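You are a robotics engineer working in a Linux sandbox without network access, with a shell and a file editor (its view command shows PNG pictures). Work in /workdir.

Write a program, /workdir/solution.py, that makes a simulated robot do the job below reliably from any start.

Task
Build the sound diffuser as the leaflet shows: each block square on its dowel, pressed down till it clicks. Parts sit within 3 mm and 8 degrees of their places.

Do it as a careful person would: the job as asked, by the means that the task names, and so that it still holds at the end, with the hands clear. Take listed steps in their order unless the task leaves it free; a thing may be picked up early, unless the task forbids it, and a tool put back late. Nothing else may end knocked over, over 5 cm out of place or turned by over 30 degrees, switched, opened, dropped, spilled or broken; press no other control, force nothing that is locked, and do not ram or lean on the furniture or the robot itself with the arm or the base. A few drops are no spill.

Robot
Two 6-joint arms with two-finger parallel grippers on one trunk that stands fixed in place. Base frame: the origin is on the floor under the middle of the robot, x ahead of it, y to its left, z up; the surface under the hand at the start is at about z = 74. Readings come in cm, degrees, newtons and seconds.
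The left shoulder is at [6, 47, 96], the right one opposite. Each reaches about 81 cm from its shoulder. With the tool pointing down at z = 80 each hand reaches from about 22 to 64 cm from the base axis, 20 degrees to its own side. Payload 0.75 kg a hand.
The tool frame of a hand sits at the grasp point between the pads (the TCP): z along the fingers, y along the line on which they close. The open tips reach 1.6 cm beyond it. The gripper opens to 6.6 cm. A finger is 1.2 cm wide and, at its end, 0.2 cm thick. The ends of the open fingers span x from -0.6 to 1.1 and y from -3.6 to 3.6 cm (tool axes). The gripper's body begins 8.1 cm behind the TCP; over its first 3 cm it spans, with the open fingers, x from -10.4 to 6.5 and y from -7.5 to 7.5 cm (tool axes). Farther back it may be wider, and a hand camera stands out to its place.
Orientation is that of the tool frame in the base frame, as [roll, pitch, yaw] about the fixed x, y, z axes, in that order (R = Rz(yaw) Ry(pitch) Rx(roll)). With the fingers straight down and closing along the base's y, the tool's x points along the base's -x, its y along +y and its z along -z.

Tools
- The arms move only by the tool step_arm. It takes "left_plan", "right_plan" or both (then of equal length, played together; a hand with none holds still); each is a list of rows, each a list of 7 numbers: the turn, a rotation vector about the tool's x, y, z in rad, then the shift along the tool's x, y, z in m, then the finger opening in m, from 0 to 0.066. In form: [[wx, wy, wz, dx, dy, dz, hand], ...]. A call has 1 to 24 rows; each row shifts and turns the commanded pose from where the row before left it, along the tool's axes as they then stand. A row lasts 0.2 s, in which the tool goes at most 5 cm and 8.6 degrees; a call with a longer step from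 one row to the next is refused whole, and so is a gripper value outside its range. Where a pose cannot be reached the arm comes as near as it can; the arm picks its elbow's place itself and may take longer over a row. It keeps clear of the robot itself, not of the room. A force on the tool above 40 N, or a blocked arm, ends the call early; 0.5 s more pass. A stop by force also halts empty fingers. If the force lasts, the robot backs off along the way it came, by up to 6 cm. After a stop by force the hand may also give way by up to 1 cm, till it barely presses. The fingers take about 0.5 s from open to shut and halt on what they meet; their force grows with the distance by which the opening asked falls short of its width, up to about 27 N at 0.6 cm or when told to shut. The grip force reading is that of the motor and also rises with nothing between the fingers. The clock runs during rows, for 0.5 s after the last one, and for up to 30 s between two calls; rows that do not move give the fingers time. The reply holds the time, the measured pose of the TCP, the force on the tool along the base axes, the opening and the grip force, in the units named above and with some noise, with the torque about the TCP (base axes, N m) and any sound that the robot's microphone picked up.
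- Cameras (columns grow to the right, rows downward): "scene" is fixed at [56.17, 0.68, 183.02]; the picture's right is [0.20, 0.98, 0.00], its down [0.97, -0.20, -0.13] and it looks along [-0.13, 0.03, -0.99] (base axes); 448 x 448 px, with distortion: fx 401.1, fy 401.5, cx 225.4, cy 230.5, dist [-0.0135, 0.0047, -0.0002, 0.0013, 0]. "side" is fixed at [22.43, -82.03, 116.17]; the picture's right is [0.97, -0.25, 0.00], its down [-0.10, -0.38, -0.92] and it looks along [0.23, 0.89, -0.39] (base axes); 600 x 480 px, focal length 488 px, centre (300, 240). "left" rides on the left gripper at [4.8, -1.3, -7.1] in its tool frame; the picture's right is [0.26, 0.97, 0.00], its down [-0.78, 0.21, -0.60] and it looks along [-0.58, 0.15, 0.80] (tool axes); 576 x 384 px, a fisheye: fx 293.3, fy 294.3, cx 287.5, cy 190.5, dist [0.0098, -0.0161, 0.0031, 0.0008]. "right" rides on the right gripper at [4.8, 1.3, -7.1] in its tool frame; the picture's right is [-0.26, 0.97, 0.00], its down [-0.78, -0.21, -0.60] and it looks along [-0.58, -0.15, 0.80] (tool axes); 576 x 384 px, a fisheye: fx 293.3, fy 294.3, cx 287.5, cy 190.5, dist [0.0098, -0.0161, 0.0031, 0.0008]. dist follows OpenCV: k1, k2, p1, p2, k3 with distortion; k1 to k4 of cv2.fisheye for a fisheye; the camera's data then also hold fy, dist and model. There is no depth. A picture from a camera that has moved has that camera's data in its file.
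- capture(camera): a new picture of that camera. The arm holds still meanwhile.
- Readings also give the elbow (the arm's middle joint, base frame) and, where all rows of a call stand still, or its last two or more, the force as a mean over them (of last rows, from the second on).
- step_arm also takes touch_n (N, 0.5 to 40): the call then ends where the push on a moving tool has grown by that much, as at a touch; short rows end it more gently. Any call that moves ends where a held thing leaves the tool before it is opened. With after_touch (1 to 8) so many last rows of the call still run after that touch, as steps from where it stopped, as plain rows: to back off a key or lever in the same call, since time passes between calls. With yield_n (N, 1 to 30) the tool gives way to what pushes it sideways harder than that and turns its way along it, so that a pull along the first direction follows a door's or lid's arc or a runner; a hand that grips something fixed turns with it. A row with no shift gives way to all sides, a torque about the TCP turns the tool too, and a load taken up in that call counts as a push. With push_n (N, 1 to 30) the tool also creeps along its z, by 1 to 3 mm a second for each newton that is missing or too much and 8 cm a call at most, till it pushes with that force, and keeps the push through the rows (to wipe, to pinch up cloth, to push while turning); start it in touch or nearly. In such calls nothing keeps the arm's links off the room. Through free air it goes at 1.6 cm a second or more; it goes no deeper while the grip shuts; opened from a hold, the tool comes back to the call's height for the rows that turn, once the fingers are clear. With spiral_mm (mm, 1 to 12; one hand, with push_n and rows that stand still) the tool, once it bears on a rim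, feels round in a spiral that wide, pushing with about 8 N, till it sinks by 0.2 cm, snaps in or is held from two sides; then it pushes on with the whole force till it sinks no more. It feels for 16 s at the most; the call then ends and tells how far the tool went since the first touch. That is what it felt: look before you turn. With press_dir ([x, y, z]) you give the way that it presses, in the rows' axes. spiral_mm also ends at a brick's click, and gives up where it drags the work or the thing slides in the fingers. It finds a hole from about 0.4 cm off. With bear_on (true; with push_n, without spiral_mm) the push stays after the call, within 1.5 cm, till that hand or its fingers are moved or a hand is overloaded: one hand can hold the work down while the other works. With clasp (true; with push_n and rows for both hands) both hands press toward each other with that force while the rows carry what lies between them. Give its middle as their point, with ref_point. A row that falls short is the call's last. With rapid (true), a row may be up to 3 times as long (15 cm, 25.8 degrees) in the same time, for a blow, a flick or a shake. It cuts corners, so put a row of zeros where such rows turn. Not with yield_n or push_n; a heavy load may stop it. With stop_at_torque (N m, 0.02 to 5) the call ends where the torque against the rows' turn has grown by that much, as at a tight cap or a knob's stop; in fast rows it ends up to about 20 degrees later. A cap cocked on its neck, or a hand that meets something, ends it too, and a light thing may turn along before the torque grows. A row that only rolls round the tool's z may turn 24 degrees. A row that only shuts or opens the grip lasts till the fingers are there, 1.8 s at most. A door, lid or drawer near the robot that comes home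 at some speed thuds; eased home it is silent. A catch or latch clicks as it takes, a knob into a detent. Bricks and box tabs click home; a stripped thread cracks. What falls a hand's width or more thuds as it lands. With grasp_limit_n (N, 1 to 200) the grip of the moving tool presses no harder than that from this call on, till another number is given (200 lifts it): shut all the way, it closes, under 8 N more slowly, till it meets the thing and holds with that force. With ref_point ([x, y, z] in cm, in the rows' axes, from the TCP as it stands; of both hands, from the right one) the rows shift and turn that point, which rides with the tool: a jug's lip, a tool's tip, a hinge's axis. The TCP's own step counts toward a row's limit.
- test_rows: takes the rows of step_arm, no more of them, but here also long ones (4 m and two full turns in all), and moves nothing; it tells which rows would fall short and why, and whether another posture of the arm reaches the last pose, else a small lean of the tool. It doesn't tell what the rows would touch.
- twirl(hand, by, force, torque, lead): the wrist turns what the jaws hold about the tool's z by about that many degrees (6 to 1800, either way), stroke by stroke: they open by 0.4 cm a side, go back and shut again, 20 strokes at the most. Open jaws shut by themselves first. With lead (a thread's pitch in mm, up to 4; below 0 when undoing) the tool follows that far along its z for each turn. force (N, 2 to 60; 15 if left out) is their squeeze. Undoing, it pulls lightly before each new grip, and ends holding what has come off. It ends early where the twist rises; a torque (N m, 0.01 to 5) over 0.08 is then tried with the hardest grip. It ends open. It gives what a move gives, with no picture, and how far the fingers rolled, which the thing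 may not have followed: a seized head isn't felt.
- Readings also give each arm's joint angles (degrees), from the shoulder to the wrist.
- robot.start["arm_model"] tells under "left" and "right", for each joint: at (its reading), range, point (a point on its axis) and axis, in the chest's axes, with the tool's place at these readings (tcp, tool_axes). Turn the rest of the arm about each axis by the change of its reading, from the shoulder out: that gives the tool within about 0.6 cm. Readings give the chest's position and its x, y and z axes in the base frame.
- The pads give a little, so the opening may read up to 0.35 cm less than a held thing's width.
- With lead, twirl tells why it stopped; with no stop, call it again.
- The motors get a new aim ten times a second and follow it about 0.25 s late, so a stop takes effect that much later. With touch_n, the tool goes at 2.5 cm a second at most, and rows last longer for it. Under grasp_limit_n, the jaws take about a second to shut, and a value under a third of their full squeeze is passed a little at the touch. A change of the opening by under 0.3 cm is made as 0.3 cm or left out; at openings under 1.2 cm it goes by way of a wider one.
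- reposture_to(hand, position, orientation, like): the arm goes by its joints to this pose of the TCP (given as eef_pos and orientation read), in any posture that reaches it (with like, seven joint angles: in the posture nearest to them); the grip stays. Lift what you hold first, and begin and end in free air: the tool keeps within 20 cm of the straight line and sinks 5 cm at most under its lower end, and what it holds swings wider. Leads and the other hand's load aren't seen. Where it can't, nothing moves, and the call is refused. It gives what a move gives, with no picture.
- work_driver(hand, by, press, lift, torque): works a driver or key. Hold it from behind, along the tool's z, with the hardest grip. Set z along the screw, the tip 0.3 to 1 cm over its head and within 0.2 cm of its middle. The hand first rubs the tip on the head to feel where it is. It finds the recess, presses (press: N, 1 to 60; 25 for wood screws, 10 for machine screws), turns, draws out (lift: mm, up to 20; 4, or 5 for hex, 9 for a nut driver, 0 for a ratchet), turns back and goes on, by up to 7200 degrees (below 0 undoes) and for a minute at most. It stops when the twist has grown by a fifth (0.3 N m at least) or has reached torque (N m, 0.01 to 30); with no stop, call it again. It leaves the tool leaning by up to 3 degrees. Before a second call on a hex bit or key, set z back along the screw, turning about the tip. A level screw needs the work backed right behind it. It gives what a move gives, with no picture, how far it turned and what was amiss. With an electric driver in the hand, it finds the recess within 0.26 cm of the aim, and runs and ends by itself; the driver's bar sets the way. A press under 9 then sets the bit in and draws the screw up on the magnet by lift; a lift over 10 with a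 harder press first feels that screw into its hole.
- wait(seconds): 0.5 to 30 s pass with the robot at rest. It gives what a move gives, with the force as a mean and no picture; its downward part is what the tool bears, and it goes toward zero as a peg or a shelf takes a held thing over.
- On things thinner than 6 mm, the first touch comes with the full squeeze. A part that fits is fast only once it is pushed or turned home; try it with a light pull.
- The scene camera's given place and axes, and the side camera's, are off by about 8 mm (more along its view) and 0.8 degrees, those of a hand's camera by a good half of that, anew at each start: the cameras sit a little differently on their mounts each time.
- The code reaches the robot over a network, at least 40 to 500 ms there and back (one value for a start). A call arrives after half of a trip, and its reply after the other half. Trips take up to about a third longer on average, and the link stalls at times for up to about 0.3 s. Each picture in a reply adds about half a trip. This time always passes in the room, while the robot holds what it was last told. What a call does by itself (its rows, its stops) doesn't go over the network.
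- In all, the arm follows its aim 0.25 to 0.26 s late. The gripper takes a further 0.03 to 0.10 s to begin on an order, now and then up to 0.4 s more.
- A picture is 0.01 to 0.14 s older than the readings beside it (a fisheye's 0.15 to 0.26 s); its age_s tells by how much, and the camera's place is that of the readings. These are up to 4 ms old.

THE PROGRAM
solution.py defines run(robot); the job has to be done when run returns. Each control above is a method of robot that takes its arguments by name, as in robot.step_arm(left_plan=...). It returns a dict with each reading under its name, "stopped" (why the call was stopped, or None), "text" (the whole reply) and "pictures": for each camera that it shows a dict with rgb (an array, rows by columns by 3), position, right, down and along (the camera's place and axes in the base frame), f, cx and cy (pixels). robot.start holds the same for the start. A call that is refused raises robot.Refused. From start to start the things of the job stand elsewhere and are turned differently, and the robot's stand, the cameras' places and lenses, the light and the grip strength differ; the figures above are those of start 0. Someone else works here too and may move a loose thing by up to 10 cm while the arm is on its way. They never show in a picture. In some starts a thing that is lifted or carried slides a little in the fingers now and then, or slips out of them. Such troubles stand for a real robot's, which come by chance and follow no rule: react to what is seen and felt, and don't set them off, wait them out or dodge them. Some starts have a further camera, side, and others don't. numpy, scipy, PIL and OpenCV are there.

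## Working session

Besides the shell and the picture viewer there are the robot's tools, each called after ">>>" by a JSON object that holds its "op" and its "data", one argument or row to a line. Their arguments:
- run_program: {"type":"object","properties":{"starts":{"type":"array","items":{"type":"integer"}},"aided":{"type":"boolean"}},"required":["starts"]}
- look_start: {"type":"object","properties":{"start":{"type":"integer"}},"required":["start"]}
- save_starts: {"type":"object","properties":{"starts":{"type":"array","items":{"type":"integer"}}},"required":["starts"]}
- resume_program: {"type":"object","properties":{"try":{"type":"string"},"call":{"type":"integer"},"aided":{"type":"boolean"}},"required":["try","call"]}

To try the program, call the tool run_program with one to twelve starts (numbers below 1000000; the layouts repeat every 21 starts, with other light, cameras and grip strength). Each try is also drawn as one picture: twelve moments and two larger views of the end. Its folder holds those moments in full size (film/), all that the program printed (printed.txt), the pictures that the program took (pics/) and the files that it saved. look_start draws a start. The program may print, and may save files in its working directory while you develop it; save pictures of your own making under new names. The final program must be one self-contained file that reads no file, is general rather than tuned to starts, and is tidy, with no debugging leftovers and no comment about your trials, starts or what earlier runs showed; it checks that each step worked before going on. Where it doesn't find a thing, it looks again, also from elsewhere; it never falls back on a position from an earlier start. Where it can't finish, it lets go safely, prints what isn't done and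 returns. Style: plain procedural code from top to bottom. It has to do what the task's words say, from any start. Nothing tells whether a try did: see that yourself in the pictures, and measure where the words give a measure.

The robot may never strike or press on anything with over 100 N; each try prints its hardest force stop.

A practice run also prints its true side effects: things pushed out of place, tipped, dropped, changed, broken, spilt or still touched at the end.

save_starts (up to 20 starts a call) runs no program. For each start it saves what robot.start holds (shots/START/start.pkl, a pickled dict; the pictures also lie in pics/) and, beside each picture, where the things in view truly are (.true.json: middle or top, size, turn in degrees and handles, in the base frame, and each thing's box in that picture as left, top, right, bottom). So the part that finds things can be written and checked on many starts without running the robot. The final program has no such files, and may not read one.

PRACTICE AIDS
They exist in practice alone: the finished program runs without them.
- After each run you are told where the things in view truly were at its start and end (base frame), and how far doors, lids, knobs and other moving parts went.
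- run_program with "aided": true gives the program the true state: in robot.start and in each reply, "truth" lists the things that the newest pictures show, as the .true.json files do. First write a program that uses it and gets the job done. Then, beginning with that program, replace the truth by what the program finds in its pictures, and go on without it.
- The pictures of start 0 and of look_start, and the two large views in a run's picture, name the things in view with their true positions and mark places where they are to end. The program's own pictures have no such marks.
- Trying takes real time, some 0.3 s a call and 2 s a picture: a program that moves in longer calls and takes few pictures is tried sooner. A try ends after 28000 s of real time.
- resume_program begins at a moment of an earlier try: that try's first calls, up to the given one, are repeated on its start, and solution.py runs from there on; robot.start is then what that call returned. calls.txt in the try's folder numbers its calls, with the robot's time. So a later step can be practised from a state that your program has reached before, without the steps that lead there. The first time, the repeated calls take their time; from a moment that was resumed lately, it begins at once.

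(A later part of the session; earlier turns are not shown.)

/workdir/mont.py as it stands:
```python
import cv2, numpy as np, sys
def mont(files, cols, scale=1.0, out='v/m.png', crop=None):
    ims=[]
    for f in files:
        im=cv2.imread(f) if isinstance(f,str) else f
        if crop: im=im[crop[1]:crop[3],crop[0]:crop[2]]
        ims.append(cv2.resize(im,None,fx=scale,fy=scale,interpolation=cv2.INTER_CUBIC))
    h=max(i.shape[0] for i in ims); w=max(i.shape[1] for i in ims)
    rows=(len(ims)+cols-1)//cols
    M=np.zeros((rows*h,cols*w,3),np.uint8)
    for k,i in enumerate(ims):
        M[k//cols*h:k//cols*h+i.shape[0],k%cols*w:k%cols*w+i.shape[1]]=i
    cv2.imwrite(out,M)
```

```bash
cd /workdir && cat src/f_find.py src/c_model.py; cat dev.py rp.py t44.py mkres.py
```

```text
# ---------------------------------------------------------------- pictures: finding things

def coarse(view, image):
    return image[::view["step"], ::view["step"]]


def index_map(view, bodies):
    """Which body the model shows at each point of the view's grid (-1: none)."""
    return trace(view, view["grid"].reshape(-1, 2), bodies)[1].reshape(view["grid"].shape[:2])


def row_sums(view, gain):
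    return np.pad(np.cumsum(gain * (coarse(view, view["mask"]) == 0), 1), ((1, 1), (1, 0))).astype(np.float32)


def covered(view, sums, T, half):
    """The sum of a gain (given by its row sums) inside a box's outline, for many poses T of the box."""
    P = (CORNERS * half) @ T[:, :3, :3].transpose(0, 2, 1) + T[:, None, :3, 3]
    uv = (pixels(view, P) / view["step"] + [0.5, 1]).astype(np.float32)
    top, bottom = uv[..., 1].min(1), uv[..., 1].max(1)
    v = top[:, None] + (bottom - top)[:, None] * np.linspace(1 / 24, 23 / 24, 12, dtype=np.float32)
    first, way = uv[:, None, RIDGES[:, 0]], uv[:, None, RIDGES[:, 1]] - uv[:, None, RIDGES[:, 0]]
    share = (v[..., None] - first[..., 1]) / (way[..., 1] + 1e-6)
    u, on = first[..., 0] + share * way[..., 0], abs(share - 0.5) <= 0.5
    left, right = np.where(on, u, 1e4).min(-1), np.where(on, u, -1e4).max(-1)
    inside = sample(sums, np.stack([right, v], -1)) - sample(sums, np.stack([left, v], -1))
    return inside.mean(1) * (bottom - top)


def on_table(tries):
    return frames(rz(tries[..., 2]), tries * [1, 1, 0])


def best_cover(parts, tries, size, poses=on_table):
    """The pose at which boxes (view, row sums, offset, half size) cover most gain, by a shrinking search."""
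    rng = np.random.default_rng(0)
    for k in range(7):
        T = poses(tries)
        value = sum(covered(view, sums, T @ offset, half) for view, sums, offset, half in parts)
        elite = tries[np.argsort(-value)[:14 - 2 * k]]
        tries = np.r_[elite, (elite + rng.normal(size=(24,) + elite.shape) * size * 0.62 ** k).reshape(-1, len(size))]
    return T[value.argmax()], value.max()


def find_leaflet(views):
    """The leaflet, by the pattern of its coloured figures on white paper."""
    parts = []
    for view in views:
        coloured = (1 - coarse(view, view["kinds"])[..., 0]) * (coarse(view, view["light"]) < 0.27)
        paper = np.clip(coarse(view, view["light"]) / 0.2, -1, 1) * (1 - coloured)
        figures, sheet = row_sums(view, 2 * coloured - 0.4 - 0.5 * paper), row_sums(view, 0.3 * paper - coloured)
        parts += [(view, figures, on_leaflet(u, v), np.array([0, w, h])) for u, v, w, h in FIGURES]
        parts.append((view, sheet, on_leaflet(0, LEAFLET_HALF[2]), LEAFLET_HALF))
    tries = np.stack(np.meshgrid(np.arange(52, 75, 2.5), np.arange(-20, 31, 2.5), [-0.15, 0, 0.15]), -1).reshape(-1, 3)
    foot = best_cover(parts, tries, np.array([1.3, 1.3, 0.07]))[0]
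    return {"kind": "leaflet", "foot": foot, "T": foot @ on_leaflet(0, LEAFLET_HALF[2]), "half": LEAFLET_HALF}


def own_colour(view, kind):
    kinds = coarse(view, view["kinds"])
    return kinds[..., KINDS.index(kind)] + (0.8 * kinds[..., 2] if kind == "board" else 0)


def colour_tally(view, bodies, shown):
    """For each body, how many grid points where it should show have its colour, and how many the background's."""
    tally, kinds = np.zeros((len(bodies), 2)), coarse(view, view["kinds"])
    inner = (cv2.erode(shown.astype(np.int16), np.ones((2, 2))) == shown) & (coarse(view, view["mask"]) == 0)
    for i, body in enumerate(bodies):
        if body["kind"] in KINDS:
            here = inner & (shown == i)
            own = own_colour(view, "board" if body["kind"] == "cream" else body["kind"])[here] > 0.25
            other = kinds[here][:, 0] + kinds[here][:, 1] * (body["kind"] != "orange") > 0.5
            tally[i] = own.sum(), (~own & other).sum()
    return tally


def polish(view, bodies, group, cov):
    """Fit new bodies, as one rigid group, to the picture's edges; how well they then agree with it (0 to 1)."""
    model, mine = bodies + group, list(range(len(bodies), len(bodies) + len(group)))
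    lever = np.concatenate([np.zeros((6, 6))] + [carried(group[0], body) for body in group])
    edges = fit(dict(view), model, mine, lever @ cov @ lever.T, (5, 3, 2, 2))[2][mine].sum(0)
    own, wrong = colour_tally(view, model, index_map(view, model))[mine].sum(0)
    whole = cv2.contourArea(cv2.convexHull(np.float32(pixels(view, corners(group[0])) / view["step"])))
    if own < 0.35 * whole or wrong > 0.12 * own or edges[0] < 6:
        return 0.0
    return edges[1] / edges[0]


def carried(leader, body):
    """How a nudge of the leader nudges a body that is fast on it."""
    M = np.eye(6)
    M[:3, 3:] = np.cross(np.eye(3), body["T"][:3, 3] - leader["T"][:3, 3]).T
    return M


def on_level(shift, turn):
    return spread([shift, shift, 0], [0, 0, turn])


def stray_patches(view, bodies, kind, anywhere=False):
    """Patches of this kind's colour that no body explains (as rays), and the gain for new bodies.

    Glare makes the board look like a cream block, so there one is sought only on request."""
    shown = index_map(view, bodies)
    names = np.array([body["kind"] for body in bodies] + [""])[shown]
    alike = (kind, "leaflet", "board") if kind == "cream" and not anywhere else (kind, "leaflet")
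    taken = cv2.dilate(np.uint8(np.isin(names, alike)), np.ones((3, 3))) > 0
    kinds = coarse(view, view["kinds"])
    white = kinds[..., 0] * (kind == "cream") * (names == "board") * (coarse(view, view["light"]) > 0.3)
    own = own_colour(view, kind) + white
    against = kinds[..., 0] - white + kinds[..., 1] * {"board": 0, "cream": 0.45}.get(kind, 1)
    gain = np.where(taken, -0.1 - against * (shown < 0), own - against - 0.1 * (1 - own))
    eye, d = eye_of(view), rays(view["pic"], view["grid"]) @ (view["rig"] @ view["mount"])[:3, :3].T
    far = (TABLE + 2 - eye[2]) / np.minimum(d[..., 2], -1e-3)
    P = eye + d * far[..., None]
    stray = (own > 0.35) & (gain > 0) & (coarse(view, view["mask"]) == 0) & within(P, SEARCHED)
    count, label = cv2.connectedComponents(cv2.morphologyEx(np.uint8(stray), cv2.MORPH_OPEN, np.ones((2, 2))))
    area = np.bincount(label.ravel(), ((far * view["step"] / view["pic"]["f"]) ** 2).ravel(), count)
    least = 90 if kind == "board" else 6
    return [d[label == k] for k in np.argsort(-area) if k and area[k] > least and (label == k).sum() > 12], gain


def seeds(view, patch, height, count=500):
    """Random places (x, y, yaw) at this height along a patch's rays."""
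    rng, eye = np.random.default_rng(0), eye_of(view)
    d = patch[rng.integers(len(patch), size=count)]
    return np.c_[(eye + d * (height - eye[2]) / d[:, 2:])[:, :2], rng.uniform(-np.pi, np.pi, count)]


def tilted_block(views, bodies, kind, patch):
    """The block, leaning or on top of something, that best explains a patch of the last view, and its support."""
    block, rng = make_block(kind, None), np.random.default_rng(0)
    sums = [row_sums(view, stray_patches(view, bodies, kind, True)[1]) for view in views]
    eye, ray = eye_of(views[-1]), unit(patch.mean(0))
    turns = Rotation.random(3000, rng).as_matrix()
    on_ray = eye + np.outer(rng.uniform(TABLE + 1, TABLE + 13, 3000) - eye[2], ray / ray[2])
    T = frames(turns, on_ray + rng.normal(size=(3000, 3)))
    value = sum(covered(view, s, T, block["half"]) for view, s in zip(views, sums))
    T = T[np.argsort(-value)[:30]]
    for k in range(10):
        d = rng.normal(size=(30, len(T), 7)) * 0.75 ** k * (np.arange(30) > 0)[:, None, None]
        turns = Rotation.from_rotvec(0.25 * d[..., :3].reshape(-1, 3)).as_matrix().reshape(30, -1, 3, 3)
        U = frames(turns @ T[:, :3, :3], T[:, :3, 3] + 0.4 * d[..., 3:6] + d[..., 6:] * ray)
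        value = sum(covered(view, s, U.reshape(-1, 4, 4), block["half"]) for view, s in zip(views, sums))
        value = value.reshape(30, -1)
        T, value = U[value.argmax(0), np.arange(len(T))], value.max(0)
    tried, best = [], (0.0, 0.0, None)
    for k in np.argsort(-value):
        if len(tried) < 8 and all(np.linalg.norm(gap(U, named_like(T[k], U))[3:]) > 0.2 for U in tried):
            tried.append(T[k])
            rival = dict(block, T=T[k], level=False)
            support = polish(views[-1], bodies, [rival], spread(0.4, 5)) * (not collides(rival, bodies))
            say('          rival', round(support, 2), round(value[k]), rival['T'][:3, 3], rival['T'][:3, 2])  #dbg
            best = max(best, (support + value[k] / abs(value.max()), support, rival), key=lambda entry: entry[0])
    return best[1:]


def find_block(views, bodies, kind, may_lean):
    """A block of this kind in the last view that the bodies don't explain yet, or None."""
    view = views[-1]
    patches, gain = stray_patches(view, bodies, kind, may_lean)
    sums = row_sums(view, gain)
    for patch in patches[:5]:
        found = []
        for posture in ("stands", "lies"):
            block = make_block(kind, resting(kind, posture))
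            T, value = best_cover([(view, sums, block["T"], block["half"])], seeds(view, patch, block["T"][2, 3]),
                                  np.array([0.6, 0.6, 0.2]))
            block["T"] = T @ block["T"]
            found.append((max(value, 0) * (1.2 if (kind, posture) == ("cream", "stands") else 1), block))
        rated = [(polish(view, bodies, [block], on_level(0.5, 6)), value, block) for value, block in found
                 if value > 0.8 * max(found[0][0], found[1][0])]
        say('        try', kind, [(round(a, 2), round(b), c['T'][:3, 3], collides(c, bodies)) for a, b, c in rated])  #dbg
        rated = [entry for entry in rated if entry[0] > 0.5 and not collides(entry[2], bodies)]
        support, _, block = max(rated, key=lambda entry: (entry[0] + 0.5) * entry[1], default=(0.5, 0, None))
        if may_lean and support < 0.85 and len(patch) > 60:
            rival, tilted = tilted_block(views, bodies, kind, patch)
            say('        tilted', kind, round(rival, 2), len(views))  #dbg
            block = tilted if rival > support + 0.1 else block
        if block:
            return block
    return None


def find_board(view, bodies, group):
    """The board's pose, or None; the group is the board and the blocks on it, as they stood last."""
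    offsets = [frame(None, EZ * (TABLE + BOARD_THICK / 2))]
    offsets += [offsets[0] @ inv(group[0]["T"]) @ body["T"] for body in group[1:]]
    strays = {body["kind"]: stray_patches(view, bodies, body["kind"]) for body in group}
    patches = [patch for kind in strays for patch in strays[kind][0]]
    if not patches:
        return None
    parts = [(view, row_sums(view, strays[body["kind"]][1]), offset, body["half"])
             for body, offset in zip(group, offsets)]
    T = best_cover(parts, seeds(view, np.concatenate(patches), TABLE + 2, 1500), np.array([1.5, 1.5, 0.15]))[0]
    rated = []
    for U in T @ QUARTERS[:4 if len(group) > 1 else 1]:
        moved = [dict(body, T=U @ offset) for body, offset in zip(group, offsets)]
        support = polish(view, bodies, moved, on_level(0.5, 6))
        as_before = len(group) > 1 and U[:3, 0] @ group[0]["T"][:3, 0] > 0.7
        if support > 0.55:
            rated.append((support + 0.12 * as_before, moved[0]["T"]))
    return max(rated, key=lambda entry: entry[0], default=(0, None))[1]


def unevenness(view, bodies, T, half):
    """How much the brightness varies over a square patch, and how many pixels deep it shows; None if hidden."""
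    g = np.linspace(-half, half, 18)
    P = apply(T, np.stack(np.meshgrid(g, g, [0]), -1).reshape(-1, 3))
    uv, eye = pixels(view, P), eye_of(view)
    way = eye - T[:3, 3]
    depth = 2 * half * view["pic"]["f"] * (way @ T[:3, 2]) / (way @ way)
    if depth < 3 or not in_sight(view, uv).all():
        return None
    if (cast(eye, unit(P[::7] - eye), bodies)[0] < np.linalg.norm(P[::7] - eye, axis=1) - 0.3).any():
        return None
    light = np.log(sample(view["soft"] ** 2, uv).sum(-1)).reshape(6, 3, 6, 3).mean((1, 3)).ravel()
    plane = np.c_[np.ones(36), np.indices((6, 6)).reshape(2, -1).T]
    return (light - plane @ np.linalg.lstsq(plane, light, rcond=None)[0]).std(), depth


def end_face(block, end):
    return block["T"] @ frame(ry((1 - end) * np.pi / 2), EZ * end * block["half"][2])


def hole_evidence(view, bodies, block):
    """Above zero if the ends look as the block's frame says: the top smooth, the other end drilled."""
    evidence = 0.0
    for end in (-1, 1):
        seen = unevenness(view, bodies, end_face(block, end), 1.25)
        if seen:
            evidence -= end * np.clip(np.log(seen[0] / 0.075) / 0.35, -1, 1) * np.clip((seen[1] - 6) / 8, 0, 1)
    return evidence


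def dowel_evidence(view, bodies, board):
    """For each quarter turn of the board's frame, above zero if the plan's bare cell then looks bare."""
    bare = next(cell for cell in product(range(4), repeat=2) if cell not in CELLS)
    evidence = np.zeros(4)
    for k in range(4):
        seen = unevenness(view, bodies, board["T"] @ QUARTERS[k] @ frame(None, dowel_foot(bare) + 0.5 * EZ), 0.9)
        if seen:
            evidence[k] = np.clip(np.log(0.028 / seen[0]) / 0.5, -1, 1) * np.clip((seen[1] - 3) / 8, 0, 1)
    return evidence


# ---------------------------------------------------------------- the things of the job

SIDE = 4.0
LENGTH = {"cream": 2.5, "orange": 5.0, "teal": 7.5, "brown": 10.0}
BOARD_SIDE, BOARD_THICK, PITCH = 19.0, 1.2, 4.2
DOWEL_RADIUS, DOWEL_HEIGHT = 0.38, 1.3

# The height of the work top, and stretches of it (x from, x to, y from, y to): where things are sought, where its
# own grey shows, and where blocks may be set down.
TABLE = 74.0
SEARCHED, BARE_TOP, SET_DOWN = (21, 83, -66, 66), (27, 61, -24, 48), (31, 61, -42, 42)

# The leaflet's view from above, hangers at the top; its steps go from the lowest blocks to the tallest.
PLAN = (("teal", "cream", "brown", "orange"),
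        ("orange", "brown", None, "teal"),
        ("brown", "orange", "teal", "cream"),
        ("cream", "teal", "cream", "orange"))
CELLS = [(r, c) for r in range(4) for c in range(4) if PLAN[r][c]]

# The leaflet leans on its stand; its seven figures: across, up, half width, half height.
LEAFLET_HALF, LEAFLET_LEAN = np.array([0.1, 21.2, 15.1]), 30 * RAD
FIGURES = ((15.3, 18.8, 3.8, 3.3), (5.2, 18.8, 3.8, 3.3), (-4.9, 18.8, 3.8, 3.3), (-15.1, 18.4, 3.6, 3.3),
           (15.2, 5.3, 3.6, 3.3), (2.5, 6.7, 4.8, 4.5), (-12.6, 5.8, 4.6, 4.5))

QUARTERS = frames(rz(np.arange(4) * np.pi / 2), np.zeros(3))
RIDGES = np.array([(i, i + d) for d in (1, 2, 4) for i in range(8) if not i & d])

# One finger as two convex pieces: tool x, distance outward from its pad, tool z.
FINGER = (np.array([[0.85, 0, 1.6], [-0.05, 0, 1.6], [0.85, 0.25, 1.6], [2.1, 0.55, -3.3], [2.1, 2.4, -3.3],
                    [-1.5, 0.5, -5.3], [-1.5, 2.5, -5.3], [2.1, 2.6, -5.3]]),
          np.array([[2.1, 0.55, -3.3], [2.1, 2.6, -3.3], [3.0, 0.65, -4.0], [3.0, 2.7, -4.0], [3.2, 0.7, -4.9],
                    [3.2, 2.8, -4.9], [2.4, 0.7, -7.0], [2.4, 3.5, -7.0], [-1.5, 0.5, -5.3], [-1.7, 0.5, -7.5],
                    [-1.7, 3.5, -7.5]]))
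KNUCKLE = np.array([[-2.1, 0.6, -3.2], [-2.1, 2.5, -3.2], [-2.3, 0.6, -5.0], [-2.3, 2.7, -5.0]])
TIP, PAD = np.array([0.85, 0.05, 1.6]), np.array([0.35, 0, 0.8])

# Points on the rest of the hand: rail, camera, the bracket opposite it, and wrist.
HAND = np.array([[x, y, z] for x in (-2.6, 2.6) for y in np.linspace(-7.6, 7.6, 7) for z in (-8, -11.2)]
                + [[x, y, z] for x, z in ((3.6, -7.2), (5.6, -6.4), (6.7, -7.8), (6.7, -11), (-5, -8.3), (-7.6, -8.6),
                                          (-10.3, -9.5), (-11.2, -11.8), (-9, -13.5)) for y in (-2.8, 0, 2.8)]
                + [[4.6 * np.cos(a), 4.6 * np.sin(a), z] for a in np.arange(8) * np.pi / 4 for z in (-14, -18, -22)])


def within(P, stretch):
    return (P[..., 0] > stretch[0]) & (P[..., 0] < stretch[1]) & (P[..., 1] > stretch[2]) & (P[..., 1] < stretch[3])


def make_block(kind, T):
    """A block's frame sits at its middle, with z from its hole to its top."""
    return {"kind": kind, "T": T, "half": np.array([SIDE, SIDE, LENGTH[kind]]) / 2, "level": True}


def make_board(T):
    """The board's frame sits at the middle of its plate, with x toward the hangers."""
    return {"kind": "board", "T": T, "half": np.array([BOARD_SIDE, BOARD_SIDE, BOARD_THICK]) / 2, "level": True}


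def dowel_foot(cell):
    return np.array([(1.5 - cell[0]) * PITCH, (1.5 - cell[1]) * PITCH, BOARD_THICK / 2])


def seat_pose(board, cell, yaw=0.0):
    """Where a block's frame belongs when the block is home on this cell's dowel."""
    return board["T"] @ frame(rz(yaw), dowel_foot(cell) + EZ * LENGTH[PLAN[cell[0]][cell[1]]] / 2)


def resting(kind, posture):
    """A block's frame over the origin when it stands, lies or stands on its head."""
    height = SIDE / 2 if posture == "lies" else LENGTH[kind] / 2
    return frame(ry({"stands": 0.0, "lies": np.pi / 2, "inverted": np.pi}[posture]), EZ * (TABLE + height))


def on_leaflet(across, up):
    return frame(ry(LEAFLET_LEAN), EZ * TABLE) @ frame(None, [0, across, up])


def corners(body):
    return apply(body["T"], CORNERS * body["half"])


def outline(body):
    """Points along all edges of a box."""
    ends, share = corners(body)[RIDGES], np.linspace(0, 1, 5)[:, None, None]
    return (ends[:, 0] * share + ends[:, 1] * (1 - share)).reshape(-1, 3)


def collides(body, others):
    """Whether a box reaches well into the table or into other boxes."""
    P = apply(body["T"], (np.indices((5, 5, 5)).reshape(3, -1).T / 2 - 1) * (body["half"] - 0.45))
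    return P[:, 2].min() < TABLE - 0.2 or any((abs(apply(inv(b["T"]), P)) < b["half"]).all(1).any() for b in others)


def named_like(T, old):
    """Of the eight frames that describe a block at T, the one nearest to the old one."""
    return max(np.r_[T @ QUARTERS, T @ frame(ry(np.pi)) @ QUARTERS], key=lambda U: (U * old)[:3, :3].sum())


def hand_points(opening):
    tip, rest = FINGER
    finger = np.r_[tip, rest[2:], KNUCKLE, tip[[0, 1, 2, 2]] * 0.75 + tip[[3, 5, 4, 6]] * 0.25,
                   tip[[0, 1, 2, 2]] * 0.45 + tip[[3, 5, 4, 6]] * 0.55]
    return np.r_[on_finger(finger, 1, opening), on_finger(finger, -1, opening), HAND]


def on_finger(points, side, opening):
    return (points + [0, opening / 2, 0]) * [1, side, 1]


def cast(origin, dirs, bodies):
    """Distance along each ray to the first body or the table, and that body's index (-1: none)."""
    with np.errstate(divide="ignore", invalid="ignore"):
        best = np.where(dirs[:, 2] < -1e-3, (TABLE - origin[2]) / dirs[:, 2], 1e4) + 0.3
        index = np.full(len(dirs), -1)
        for i, b in enumerate(bodies):
            R = b["T"][:3, :3]
            o, d = (origin - b["T"][:3, 3]) @ R, dirs @ R
            t1, t2 = (-b["half"] - o) / d, (b["half"] - o) / d
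            near, far = np.minimum(t1, t2).max(1), np.maximum(t1, t2).min(1)
            hit = (near < far) & (near > 0) & (near < best)
            best[hit], index[hit] = near[hit], i
    return np.where(index < 0, best - 0.3, best), index
import pickle, json, glob, numpy as np, cv2
from mont import mont
def load_src(G):
    G.setdefault('DBG',{});G.setdefault('say',lambda *a:None);G.setdefault('report',lambda *a:None);G.setdefault('snapshot',lambda *a,**k:None);G.setdefault('dump',lambda **k:None);G.setdefault('deg',lambda g:np.r_[g[:3]*10,np.degrees(g[3:])].round(1))
    for f in sorted(glob.glob('/workdir/src/*.py')):
        exec(compile(open(f).read(),f,'exec'),G)
def shot(i):
    s=pickle.load(open('/workdir/shots/%d/start.pkl'%i,'rb'))
    T={}
    for c in s['pictures']:
        for t in json.load(open('/workdir/shots/%d/pics/000_%s.true.json'%(i,c)))['things']:
            T[(t['name'],tuple(t['centre']))]=t
    return s,list(T.values())
def truth_pose(t):
    from scipy.spatial.transform import Rotation as R
    T=np.eye(4);T[:3,3]=t['centre']
    if t['tilt']>45:
        T[:3,:3]=R.from_euler('ZY',[t['yaw'],t['tilt']],degrees=True).as_matrix()
    else:
        T[:3,:3]=R.from_euler('z',t['yaw'],degrees=True).as_matrix()
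    return T
np.set_printoptions(precision=2,suppress=True,linewidth=160)
def draw(view,scale=2,G=None):
    im=cv2.resize(view['pic']['rgb'][...,::-1],None,fx=scale,fy=scale,interpolation=cv2.INTER_CUBIC)
    c,_=cv2.findContours(view['mask'],cv2.RETR_LIST,cv2.CHAIN_APPROX_NONE)
    for k in c: cv2.polylines(im,[np.int32((k+.5)*scale)],True,(255,120,0),1)
    if 'edges' in view:
        for uv,g,ok in zip(*view['edges']):
            cv2.circle(im,tuple(np.int32(((uv+.5)*scale-.5)*16)),16,(0,255,0) if ok else (0,0,255),-1,cv2.LINE_AA,4)
    return im
KC=np.array([[60,60,60],[0,140,200],[200,255,255],[0,60,255],[200,200,0],[200,0,160]])
def kinds_img(view): return (view['kinds']@KC).astype(np.uint8)
def truth_bodies(T,G):
    B=[]
    for t in T:
        k=t['name'].split()[0]
        if k=='diffuser':
            R=G['rz'](np.radians(t['yaw']+90.));B.insert(0,G['make_board'](G['frame'](R,np.array(t['centre'])+R@[-1.2,0,0])))
        else:
            P=truth_pose(t)
            if k=='cream' and abs(P[2,3]-75.2)<.11: P[2,3]=75.25
            B.append(G['make_block'](k,P))
    return B
def read_log(folder):
    L=[]
    with open(folder+'/log.pkl','rb') as f:
        while True:
            try: L.append(pickle.load(f))
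            except EOFError: return L
def all_truth(L):
    T={}
    for l in L:
        for t in (l.get('truth') or l.get('start',{}).get('truth',[])): T[(t['name'],tuple(np.round(np.array(t['centre'])/2)))]=t
    return list(T.values())
def run_pics(folder): return sorted([f for f in glob.glob(folder+'/pics/*.png') if '/000_' not in f],key=lambda f:int(f.split('/')[-1].split('_')[0]))
def load_pic(f):
    p=json.load(open(f[:-4]+'.json'));p['rgb']=cv2.imread(f)[...,::-1].copy();return p
class Fake:
    def __init__(s,folder): s.start={'pictures':{c:load_pic(folder+'/pics/000_%s.png'%c) for c in('scene','left','right')}}
def restore(folder,n,L=None):
    "world, source, pic as they were before look n"
    import zlib,copy
    e=copy.deepcopy([l for l in (L or read_log(folder)) if l['what']=='before' and l['n']==n][0]);w=e['world']
    w['ground']=np.frombuffer(zlib.decompress(w['ground']),np.int8).reshape(328,608)/30.;w['robot']=Fake(folder)
    by={a['name']:a for a in w['arms']};w['busy']=by.get(w['busy']);by['scene']=w['scene'];w['views']=[];w.setdefault('failed',[])
    return w,by[e['source']],dict(e['pic'],rgb=cv2.imread(run_pics(folder)[n])[...,::-1].copy())
def wrap(a,period=2*np.pi): return (a+period/2)%period-period/2
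# replay looks a..b of a run with the current src on one persistent world: folder a b
from dev import *
import sys,time
say=print
load_src(globals())
F,a,b=sys.argv[1],int(sys.argv[2]),int(sys.argv[3]);L=read_log(F);W=None;ims=[]
for n in range(a,b+1):
    w,src,pic=restore(F,n,L)
    if W is None: W=w
    else:
        for A,B in zip(W['arms'],w['arms']):
            for k in('q','sense','way','width','opening'): A[k]=B[k]
    src=W['scene'] if src['name']=='scene' else W['arms'][HANDS.index(src['name'])]
    t0=time.time();before={t['number']:t['state'] for t in W['things']};r=digest(W,src,pic)
    tr=[l for l in L if l['what']=='look' and l['n']==n][0]['truth'] or []
    print('[%d]'%n,src['name'],'%.1fs'%(time.time()-t0),'lost',[t['kind'] for t in lost(W)],'wrong',r['wrong'],'vague',r['vague'])
    for t in W['things']:
        if t['state']=='loose' and t['kind']!='board' and(before[t['number']]=='lost' or not t['sure'] or not t['level']):
            c=[x for x in tr if x['name'].startswith(t['kind'])]
            x=min(c,key=lambda x:np.linalg.norm(np.array(x['centre'])-t['T'][:3,3])) if c else {}
            print('    #%d'%t['number'],t['kind'],t['T'][:3,3],t['T'][:3,2],'level',t['level'],'sure',t['sure'],'hole %.1f'%t['hole'],'| truth',x.get('centre'),x.get('tilt'),x.get('yaw'))
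    ims.append(cv2.resize(draw(r['view'],1),(576,384)) if src['name']!='scene' else cv2.copyMakeBorder(draw(r['view'],1)[64:],0,0,0,128,0))
mont(ims[-9:],3,1.0,'v/a.png')
from dev import *
import sys
load_src(globals())
ims=[]
for a in sys.argv[1:]:
    s,n=a.split(':');F=glob.glob('runs/%s'%s)[0];n=int(n)
    w,src,pic=restore(F,n);view,_=open_view(w,src,pic)
    for im in (pic['rgb'][...,::-1],kinds_img(view)):
        ims.append(im if src['name']!='scene' else cv2.resize(im[190:382,80:368],None,fx=2,fy=2))
mont(ims,2,1.0,'v/a.png')
# mkres.py folder n : write res.py, which makes the program go on from look n of that run; prints the call to resume at
from dev import *
import sys,base64,zlib
F,n=sys.argv[1],int(sys.argv[2])
w,src,pic=restore(F,n);start=w.pop('robot').start
for p in start['pictures'].values(): p['rgb']=np.zeros_like(p['rgb'])
blob=base64.b85encode(zlib.compress(pickle.dumps((w,start)))).decode()
open('res.py','w').write('''
import base64,zlib
BLOB=%r
class Proxy:
    def __init__(s,r,start): s.r=r;s.start=start
    def __getattr__(s,k): return getattr(s.r,k)
def make_world(robot):
    w,start=pickle.loads(zlib.decompress(base64.b85decode(BLOB)))
    w['robot']=Proxy(robot,start)
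    for a in w['arms']:
        a['robot']=w['robot']
    return w
def first_survey(world): return True
'''%blob)
print(run_pics(F)[n],src['name'],len(blob))
```

```bash
cd /workdir && ls runs/022_start215 | head; grep -n "SETBACK\|FETCH\|HAUL\|SEEK\|set down" runs/022_start215/out.txt | head -30 | cut -c1-220
```

```text
calls.txt
film
film.png
k000.jpg
k001.jpg
k002.jpg
k003.jpg
k004.jpg
k005.jpg
k006.jpg
71:  FETCH (0, 1) cream [ 30.97 -30.1   75.25] [-0.  0.  1.] cost 8.4 right grip [-0.   -0.32  1.01] [ 0.    0.71 -0.71] [-0.   -0.71 -0.71] onward 7.8 clock 50.0
124:    set down miss [ 1.8 -1.5 -0.9 -0.3 -0.1 -0.1] [-3.3 -1.4  7.1]
149:  FETCH (0, 1) cream [ 36.57 -20.49  75.25] [ 0. -0.  1.] cost 8.6 right grip [ 0.32 -0.    1.01] [-0.71  0.   -0.71] [ 0.71 -0.   -0.71] onward 8.0 clock 77.5
183:  FETCH (3, 0) cream [52.43 11.06 75.25] [ 0. -0.  1.] cost 3.0 left grip [0.18 0.   0.86] [ 0.21  0.   -0.98] [-0.98  0.   -0.21] onward 3.0 clock 121.4
271:  FETCH (3, 2) cream [ 32.74 -28.89  75.25] [-0.  0.  1.] cost 3.0 right grip [0.35 0.   0.8 ] [ 0.  0. -1.] [-1.  0. -0.] onward 3.0 clock 165.4
279:SETBACK the cream block is not as it was 183.4
284:  FETCH (3, 2) cream [ 32.82 -28.86  75.25] [-0.  0.  1.] cost 3.0 right grip [0.35 0.   0.8 ] [ 0.  0. -1.] [-1.  0. -0.] onward 3.0 clock 193.0
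287:SETBACK the cream block is not as it was 200.6
302:  FETCH (2, 3) cream [ 32.84 -28.85  75.25] [-0.  0.  1.] cost 3.0 right grip [0.35 0.   0.8 ] [ 0.  0. -1.] [-1.  0. -0.] onward 3.0 clock 211.8
305:SETBACK the cream block is not as it was 221.8
310:  FETCH (2, 3) cream [ 32.83 -28.86  75.25] [-0.  0.  1.] cost 3.0 right grip [0.35 0.   0.8 ] [ 0.  0. -1.] [-1.  0. -0.] onward 3.0 clock 227.9
313:SETBACK the cream block is not as it was 231.2
340:  FETCH (2, 3) cream [ 32.93 -28.82  75.25] [-0.  0.  1.] cost 3.0 right grip [0.35 0.   0.8 ] [ 0.  0. -1.] [-1.  0. -0.] onward 3.0 clock 240.3
343:SETBACK the cream block is not as it was 250.6
350:  FETCH (2, 3) cream [ 32.83 -28.86  75.25] [-0.  0.  1.] cost 3.0 right grip [0.35 0.   0.8 ] [ 0.  0. -1.] [-1.  0. -0.] onward 3.0 clock 257.8
353:SETBACK the cream block is not as it was 261.9
358:  FETCH (2, 3) cream [ 32.81 -28.87  75.25] [-0.  0.  1.] cost 3.0 right grip [0.35 0.   0.8 ] [ 0.  0. -1.] [-1.  0. -0.] onward 3.0 clock 267.0
361:SETBACK the cream block is not as it was 270.7
398:  FETCH (2, 3) cream [ 32.81 -28.89  75.25] [-0.  0.  1.] cost 3.0 right grip [0.35 0.   0.8 ] [ 0.  0. -1.] [-1.  0. -0.] onward 3.0 clock 279.0
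401:SETBACK the cream block is not as it was 288.4
408:  FETCH (2, 3) cream [ 32.8  -28.86  75.25] [-0.  0.  1.] cost 3.0 right grip [0.35 0.   0.8 ] [ 0.  0. -1.] [-1.  0. -0.] onward 3.0 clock 295.0
411:SETBACK the cream block is not as it was 298.5
416:  FETCH (2, 3) cream [ 32.84 -28.86  75.25] [-0.  0.  1.] cost 3.0 right grip [0.35 0.   0.8 ] [ 0.  0. -1.] [-1.  0. -0.] onward 3.0 clock 306.5
419:SETBACK the cream block is not as it was 312.8
424:  FETCH (2, 3) cream [ 32.82 -28.84  75.25] [-0.  0.  1.] cost 3.0 right grip [0.35 0.   0.8 ] [ 0.  0. -1.] [-1.  0. -0.] onward 3.0 clock 319.3
427:SETBACK the cream block is not as it was 323.9
444:  FETCH (2, 3) cream [ 32.81 -28.87  75.25] [-0.  0.  1.] cost 3.0 right grip [0.35 0.   0.8 ] [ 0.  0. -1.] [-1.  0. -0.] onward 3.0 clock 329.1
447:SETBACK the cream block is not as it was 333.9
481:  FETCH (2, 3) cream [ 32.81 -28.85  75.25] [-0.  0.  1.] cost 3.0 right grip [0.35 0.   0.8 ] [ 0.  0. -1.] [-1.  0. -0.] onward 3.0 clock 343.1
484:SETBACK the cream block is not as it was 351.9
```

```bash
cd /workdir && grep -n "SETBACK\|FETCH\|HAUL\|SEEK\|set down" runs/022_start212/out.txt | head -40 | cut -c1-220; cat dbg.py | head -70
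```

```text
30:  FETCH (0, 1) cream [31.92  5.48 75.25] [ 0. -0.  1.] cost 3.3 left grip [ 0.01 -0.    0.87] [-0.41  0.   -0.91] [ 0.91 -0.   -0.41] onward 3.2 clock 57.4
55:  FETCH (2, 3) cream [34.34 -2.24 75.25] [-0. -0.  1.] cost 3.3 left grip [0.   0.01 0.87] [-0.   -0.41 -0.91] [ 0.    0.91 -0.41] onward 3.2 clock 97.2
78:  FETCH (3, 2) cream [ 31.28 -13.82  75.25] [0. 0. 1.] cost 5.2 left grip [-0.01  0.    1.07] [ 0.41  0.   -0.91] [-0.91  0.   -0.41] onward 3.0 clock 132.6
109:  FETCH (3, 0) cream [51.32 -6.88 75.25] [-0.  0.  1.] cost 7.0 right grip [-0.   -0.51  0.71] [ 0.    0.21 -0.98] [0.   0.98 0.21] onward 3.0 clock 174.5
123:    set down miss [ 0.3  0.3 -0.2 -0.   0.1  0.2] [0.5 0.8 8.8]
126:  FETCH (3, 0) cream [33.    1.99 75.25] [0. 0. 1.] cost 3.0 left grip [0.35 0.   0.8 ] [ 0.  0. -1.] [-1.  0. -0.] onward 3.0 clock 206.6
166:  FETCH (0, 3) orange [33.64 18.15 76.  ] [-0.25  0.97 -0.  ] cost 2.3 left grip [ 0.32 -0.    2.26] [-0.71  0.   -0.71] [ 0.71 -0.   -0.71] onward 1.7 clock 264.2
199:  FETCH (3, 3) orange [56.2  42.47 76.  ] [ 0.94 -0.34  0.  ] cost 5.9 left grip [-0.8   0.    0.35] [1. 0. 0.] [ 0.  0. -1.] onward 0.1 clock 314.9
215:    set down miss [-2.5  0.3 -0.5 -0.   0.3  0.3] [1.9 0.8 7.6]
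218:  FETCH (3, 3) orange [34.29 23.94 76.  ] [-0.36 -0.93  0.  ] cost 1.9 left grip [-0.32  0.    2.26] [ 0.71  0.   -0.71] [-0.71  0.   -0.71] onward 0.1 clock 344.5
251:  FETCH (1, 0) orange [37.18 36.35 76.  ] [-0.95  0.32  0.  ] cost 5.8 left grip [ 0.8   0.   -0.35] [-1.  0. -0.] [-0.  0.  1.] onward 0.0 clock 391.6
257:SETBACK the left arm was stopped 404.9
260:  SEEK ['orange']
267:  FETCH (1, 0) orange [37.98 36.82 76.  ] [-0.91  0.41 -0.  ] cost 5.8 left grip [ 0.8   0.   -0.35] [-1.  0. -0.] [-0.  0.  1.] onward 0.0 clock 417.7
280:    set down miss [-0.3  0.5 -0.3 -0.2  0.1  0.2] [-0.8  0.5  7.4]
283:  FETCH (1, 0) orange [34.05 28.93 76.  ] [-0.07  1.   -0.  ] cost 1.8 left grip [ 0.32 -0.    0.81] [-0.71  0.   -0.71] [ 0.71 -0.   -0.71] onward 0.0 clock 439.5
315:  FETCH (2, 1) orange [ 59.08 -13.64  76.  ] [ 0.93 -0.37  0.  ] cost 6.3 right grip [-0.58  0.   -1.86] [ 0.91 -0.    0.42] [-0.42  0.    0.91] onward 0.0 clock 489.9
332:    set down miss [-1.6 -0.9 -1.1 -0.   0.4  0.1] [-1.9 -4.8  0.1]
335:  FETCH (2, 1) orange [32.07  7.12 76.  ] [ 0.29  0.96 -0.  ] cost 1.9 left grip [-0.32  0.    2.26] [ 0.71  0.   -0.71] [-0.71  0.   -0.71] onward 0.0 clock 531.1
381:SETBACK the held block cannot be made out 571.8
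419:SETBACK the held block cannot be made out 593.8
457:SETBACK the held block cannot be made out 614.4
495:SETBACK the held block cannot be made out 635.9
533:SETBACK the held block cannot be made out 658.8
571:SETBACK the held block cannot be made out 680.7
609:SETBACK the held block cannot be made out 704.0
647:SETBACK the held block cannot be made out 726.1
685:SETBACK the held block cannot be made out 747.5
723:SETBACK the held block cannot be made out 768.3
761:SETBACK the held block cannot be made out 791.3
799:SETBACK the held block cannot be made out 812.9
837:SETBACK the held block cannot be made out 834.3
875:SETBACK the held block cannot be made out 855.8
913:SETBACK the held block cannot be made out 877.3
951:SETBACK the held block cannot be made out 897.8
989:SETBACK the held block cannot be made out 919.6
1027:SETBACK the held block cannot be made out 941.4
1065:SETBACK the held block cannot be made out 965.2
1103:SETBACK the held block cannot be made out 987.7
1141:SETBACK the held block cannot be made out 1009.5
import pickle, time, os
np.set_printoptions(precision=2,suppress=True,linewidth=250,legacy='1.25')
DBG={'out':None,'log':[],'t0':time.time(),'n':0}
def say(*a):
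    if DBG['out'] is None: DBG['out']=open('out.txt','w')
    print(' '.join(str(x) for x in a).replace('array',''),file=DBG['out']);DBG['out'].flush()
def dump(**k):
    with open('log.pkl','ab') as f: pickle.dump(k,f)
def deg(g): return np.r_[g[:3]*10,g[3:]/RAD].round(1)
def report(world,source,result):
    view=result['view'];n=DBG['n'];DBG['n']+=1;s=1.5
    im=cv2.resize(view['pic']['rgb'][...,::-1],None,fx=s,fy=s,interpolation=cv2.INTER_CUBIC)
    for k in cv2.findContours(view['mask'],cv2.RETR_LIST,cv2.CHAIN_APPROX_NONE)[0]: cv2.polylines(im,[np.int32((k+.5)*s)],True,(255,120,0),1)
    for e,col in ((view.get('edges'),(0,255,0)),(view.get('held',[None]*4)[3],(255,255,0))):
        if e:
            for uv,g,ok in zip(*e): cv2.circle(im,tuple(np.int32(((uv+.5)*s-.5)*16)),18,col if ok else (0,0,255),-1,cv2.LINE_AA,4)
    cv2.putText(im,str(n),(5,20),0,.7,(255,255,255),2);cv2.imwrite('k%03d.jpg'%n,im,[1,85])
    t=view.get('tally');msg=''
    if t: msg='sup %d/%d'%(t[1][:,1].sum(),t[1][:,0].sum())
    say('      [%d] %s known %d right %d vague %s wrong %s %s'%(n,source['name'],len(known(world)),len(result['right']),result['vague'],result['wrong'],msg))
    cp=lambda d:{k:v for k,v in d.items() if k!='robot'}
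    dump(what='look',n=n,source=source['name'],rig=view['rig'],mount=view['mount'],truth=DBG.get('truth'),things=[cp(t) for t in world['things']],arm=cp(source),leaflet=world['leaflet'])
def snapshot(world,source=None,pic=None,what='before'):
    import zlib
    w={k:v for k,v in world.items() if k not in('robot','ground','arms','busy','views')}
    w['arms']=[{k:v for k,v in a.items() if k!='robot'} for a in world['arms']]
    w['ground']=zlib.compress(np.int8(world['ground']*30).tobytes(),1);w['busy']=world['busy'] and world['busy']['name'];w['nviews']=len(world['views'])
    dump(what=what,n=DBG['n'],world=w,source=source and source['name'],pic=pic and {k:v for k,v in pic.items() if k!='rgb'},clock=DBG.get('clock'))
```

```bash
cd /workdir && sed -n 266,316p runs/022_start215/out.txt | cut -c1-260
```

```text
        tilted brown 0.0 4
      [26] left known 15 right 7 vague [] wrong [] sup 428/467
        try brown []
        try brown [(0.64, 33, ([31.92, -1.32, 79.  ]), False), (0.0, 30, ([32.59, -3.49, 76.  ]), True)]
      [27] scene known 16 right 11 vague [8] wrong [] sup 154/169
  FETCH (3, 2) cream [ 32.74 -28.89  75.25] [-0.  0.  1.] cost 3.0 right grip [0.35 0.   0.8 ] [ 0.  0. -1.] [-1.  0. -0.] onward 3.0 clock 165.4
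      travel left [ 26.  50. 105.] k 2 len 71 risk 0.2 fault 0.00 goal [ -7.22 -29.28 120.08  -0.92  90.86  -9.64]
      travel right [ 33.09 -28.89  79.7 ] k 2 len 42 risk 0.1 fault 0.00 goal [ 32.93  16.4  125.16   0.91  41.9   33.26]
      [28] right known 16 right 5 vague [] wrong [] sup 220/227
    hover miss [6.2 3.6 0.7 0.1 0.2 0.1] moved [-0.2  0.2  0.  -0.  -0.   0.1]
      [29] right known 16 right 5 vague [] wrong [] sup 221/230
    hover miss [ 5.3  1.3  0.6  0.1 -0.3 -0.5] moved [-0.3  0.2  0.  -0.  -0.   0.1]
      [30] right known 16 right 5 vague [] wrong [] sup 221/231
SETBACK the cream block is not as it was 183.4
      [31] scene known 16 right 12 vague [8] wrong [] sup 237/260
  holes [(([ 32.7 , -28.87,  75.25]), 0.06926025808195746)]
      travel right [ 33.06 -28.76  84.37] k 2 len 22 risk 0.0 fault 0.00 goal [ 45.62   2.26 141.41 -55.91  27.52 -79.96]
      [32] right known 16 right 6 vague [] wrong [] sup 273/304
  FETCH (3, 2) cream [ 32.82 -28.86  75.25] [-0.  0.  1.] cost 3.0 right grip [0.35 0.   0.8 ] [ 0.  0. -1.] [-1.  0. -0.] onward 3.0 clock 193.0
      travel right [ 33.17 -28.86  79.7 ] k 2 len 21 risk 1.0 fault 0.00 goal [ 33.11  16.59 124.89   0.84  41.92  33.35]
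      [33] right known 16 right 5 vague [] wrong [] sup 223/233
SETBACK the cream block is not as it was 200.6
      [34] scene known 16 right 13 vague [] wrong [] sup 237/260
  holes [(([ 32.78, -28.86,  75.25]), 0.06926025808195746)]
      travel right [ 24.29 -26.2   88.92] k 2 len 34 risk 0.0 fault 0.00 goal [  60.6   -14.75  146.21  -33.25   36.43 -121.71]
        try brown [(0.0, 91, ([32.62,  0.91, 79.  ]), False), (0.0, 95, ([35.33,  2.  , 76.  ]), True)]
          rival 0.0 135 [32.04 -1.5  80.49] [ 0.06  0.2  -0.98]
          rival 0.0 128 [32.19 -4.08 79.82] [-0.01 -0.74  0.67]
          rival 0.0 127 [32.38 -2.17 78.18] [-0.07 -0.38  0.92]
          rival 0.0 120 [32.17 -2.6  80.63] [-0.01  0.14  0.99]
          rival 0.0 115 [31.74 -3.89 82.09] [-0.05  0.45  0.89]
          rival 0.0 109 [31.88 -4.61 82.3 ] [-0.02 -0.9   0.44]
          rival 0.64 100 [32.09 -4.74 81.33] [ 0.03 -1.    0.02]
          rival 0.0 99 [31.69 -4.17 81.52] [-0.04  0.82  0.57]
        tilted brown 0.64 4
      [35] right known 16 right 1 vague [3, 8] wrong [] sup 74/110
  FETCH (2, 3) cream [ 32.84 -28.85  75.25] [-0.  0.  1.] cost 3.0 right grip [0.35 0.   0.8 ] [ 0.  0. -1.] [-1.  0. -0.] onward 3.0 clock 211.8
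      travel right [ 33.19 -28.84  79.7 ] k 2 len 35 risk 0.2 fault 0.00 goal [ 32.98  16.65 124.82   1.23  41.92  32.86]
      [36] right known 16 right 4 vague [] wrong [] sup 222/233
SETBACK the cream block is not as it was 221.8
      [37] scene known 16 right 12 vague [] wrong [] sup 243/259
  holes [(([ 32.8 , -28.87,  75.25]), 0.06926025808195746)]
      travel right [ 34.97 -26.88  85.41] k 2 len 12 risk 0.0 fault 0.00 goal [ 36.33   4.36 130.38  -7.67  31.38  79.61]
      [38] right known 16 right 4 vague [] wrong [] sup 214/229
  FETCH (2, 3) cream [ 32.83 -28.86  75.25] [-0.  0.  1.] cost 3.0 right grip [0.35 0.   0.8 ] [ 0.  0. -1.] [-1.  0. -0.] onward 3.0 clock 227.9
      travel right [ 33.18 -28.86  79.7 ] k 2 len 13 risk 0.4 fault 0.00 goal [ 32.92  16.75 124.77   0.99  41.77  33.13]
      [39] right known 16 right 4 vague [] wrong [] sup 223/236
SETBACK the cream block is not as it was 231.2
      [40] scene known 16 right 12 vague [] wrong [] sup 243/259
  holes [(([ 32.8 , -28.87,  75.25]), 0.06926025808195746)]
      travel right [ 32.53 -31.92  91.63] k 2 len 37 risk 0.0 fault 0.00 goal [  31.29   -3.76  123.4    -3.37   61.69 -143.26]
```

```bash
cd /workdir && sed -n 335,382p runs/022_start212/out.txt | cut -c1-220
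```

```text
  FETCH (2, 1) orange [32.07  7.12 76.  ] [ 0.29  0.96 -0.  ] cost 1.9 left grip [-0.32  0.    2.26] [ 0.71  0.   -0.71] [-0.71  0.   -0.71] onward 0.0 clock 531.1
      travel right [ 26. -50. 105.] k 2 len 89 risk 0.0 fault 0.00 goal [-10.19 -29.45 119.98   2.78  90.69 -10.63]
      travel left [32.72  9.29 81.2 ] k 2 len 59 risk 0.0 fault 0.00 goal [ 37.98  30.31 111.32  72.45  44.06  54.81]
      [89] left known 16 right 4 vague [11] wrong [] sup 184/196
    hover miss [ 2.1 -2.1  4.8 -0.9 -0.2  0.1] moved [-0.1 -0.2  0.  -0.   0.   0.1]
    grip miss [ 1.7 -1.   0.  -0.5 -0.4  0.3] [-2.5  2.3  2.2]
        held 0 3 91.0 91.0 2999.0 1.0
      [90] left known 15 right 3 vague [] wrong [] sup 68/74
    hold change [ 1.2 -0.5  0.3  0.4  0.5 -0.1] True ((91.0, 91.0), 2999.0, 1.0) width 3.89
    station 0 [46.47  9.75 77.7 ] cost 1.2 seat [1.23  inf  inf  inf]
      travel left [46.11  9.7  86.4 ] k 2 len 43 risk 0.3 fault 0.00 goal [ 54.68  31.6   95.15 -60.23  40.27  97.4 ]
        held 0 3 92.0 10.0 2360.0 135.0
        held 0 0 92.0 11.0 2414.0 143.0
        held 0.7 0 81.0 29.0 2158.0 117.0
        held 1.4 0 82.0 9.0 1932.0 108.0
        held None 0 73.0 27.0 2842.0 233.0
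        held 0 0 89.0 12.0 2417.0 143.0
      [91] left known 15 right 6 vague [] wrong [] sup 246/254
    hold change [0. 0. 0. 0. 0. 0.] False ((89.0, 12.0), 2417.0, 143.0) width 3.89
        held 0 3 90.0 9.0 2304.0 90.0
        held 0 0 86.0 12.0 2250.0 84.0
        held 0.7 0 81.0 27.0 2146.0 83.0
        held 1.4 0 80.0 4.0 1864.0 69.0
        held None 0 73.0 29.0 2857.0 186.0
        held 0 0 86.0 12.0 2251.0 83.0
      [92] left known 15 right 6 vague [] wrong [] sup 248/253
    hold change [0. 0. 0. 0. 0. 0.] False ((86.0, 12.0), 2251.0, 83.0) width 3.89
    line up 5.0 [-0.36 -0.34 -0.  ] read [-1.08  0.57 55.29] seen [-1.39  0.52 55.17] turn [-0.3 -0.2 -0.3] [-1.1  0.1  2.2]
        held 0 3 91.0 11.0 2263.0 108.0
        held 0 0 87.0 6.0 2206.0 99.0
        held 0.7 0 82.0 28.0 2191.0 106.0
        held 1.4 0 80.0 5.0 1863.0 85.0
        held None 0 73.0 25.0 2867.0 221.0
        held 0 0 90.0 10.0 2238.0 115.0
      [93] left known 15 right 6 vague [] wrong [] sup 244/254
    hold change [0. 0. 0. 0. 0. 0.] False ((90.0, 10.0), 2238.0, 115.0) width 3.89
    line up 5.0 [-0.36 -0.34 -0.  ] read [ 1.34  0.62 57.3 ] seen [ 0.57  0.43 56.94] turn [ 0.2  0.2 -0.3] [0.4 0.  0.9]
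        held 0 3 90.0 5.0 2263.0 90.0
        held 0 0 88.0 8.0 2219.0 83.0
        held 0.7 0 80.0 26.0 2148.0 85.0
        held 1.4 0 80.0 7.0 1850.0 66.0
        held None 0 72.0 27.0 2874.0 198.0
        held 0 0 86.0 10.0 2199.0 85.0
      [94] left known 15 right 6 vague [] wrong [] sup 248/258
    hold change [0. 0. 0. 0. 0. 0.] False ((86.0, 10.0), 2199.0, 85.0) width 3.89
    line up 5.0 [-0.36 -0.34 -0.  ] read [-0.03  0.73 55.32] seen [-0.69  0.51 55.38] turn [ 0.1 -0.  -0.3] [ 0.4 -0.4  1.3]
SETBACK the held block cannot be made out 571.8
    station 0 [46.5   9.74 77.7 ] cost 1.2 seat [1.23  inf  inf  inf]
```

```bash
cd /workdir && python3 - <<'E'
import cv2
from mont import mont
ims=[cv2.imread('runs/022_start215/k%03d.jpg'%n) for n in (28,30)]+[cv2.imread('runs/022_start212/k%03d.jpg'%n) for n in (90,91)]
mont(ims,2,1.0,'v/a.png')
E
```

```text
(no output)
```

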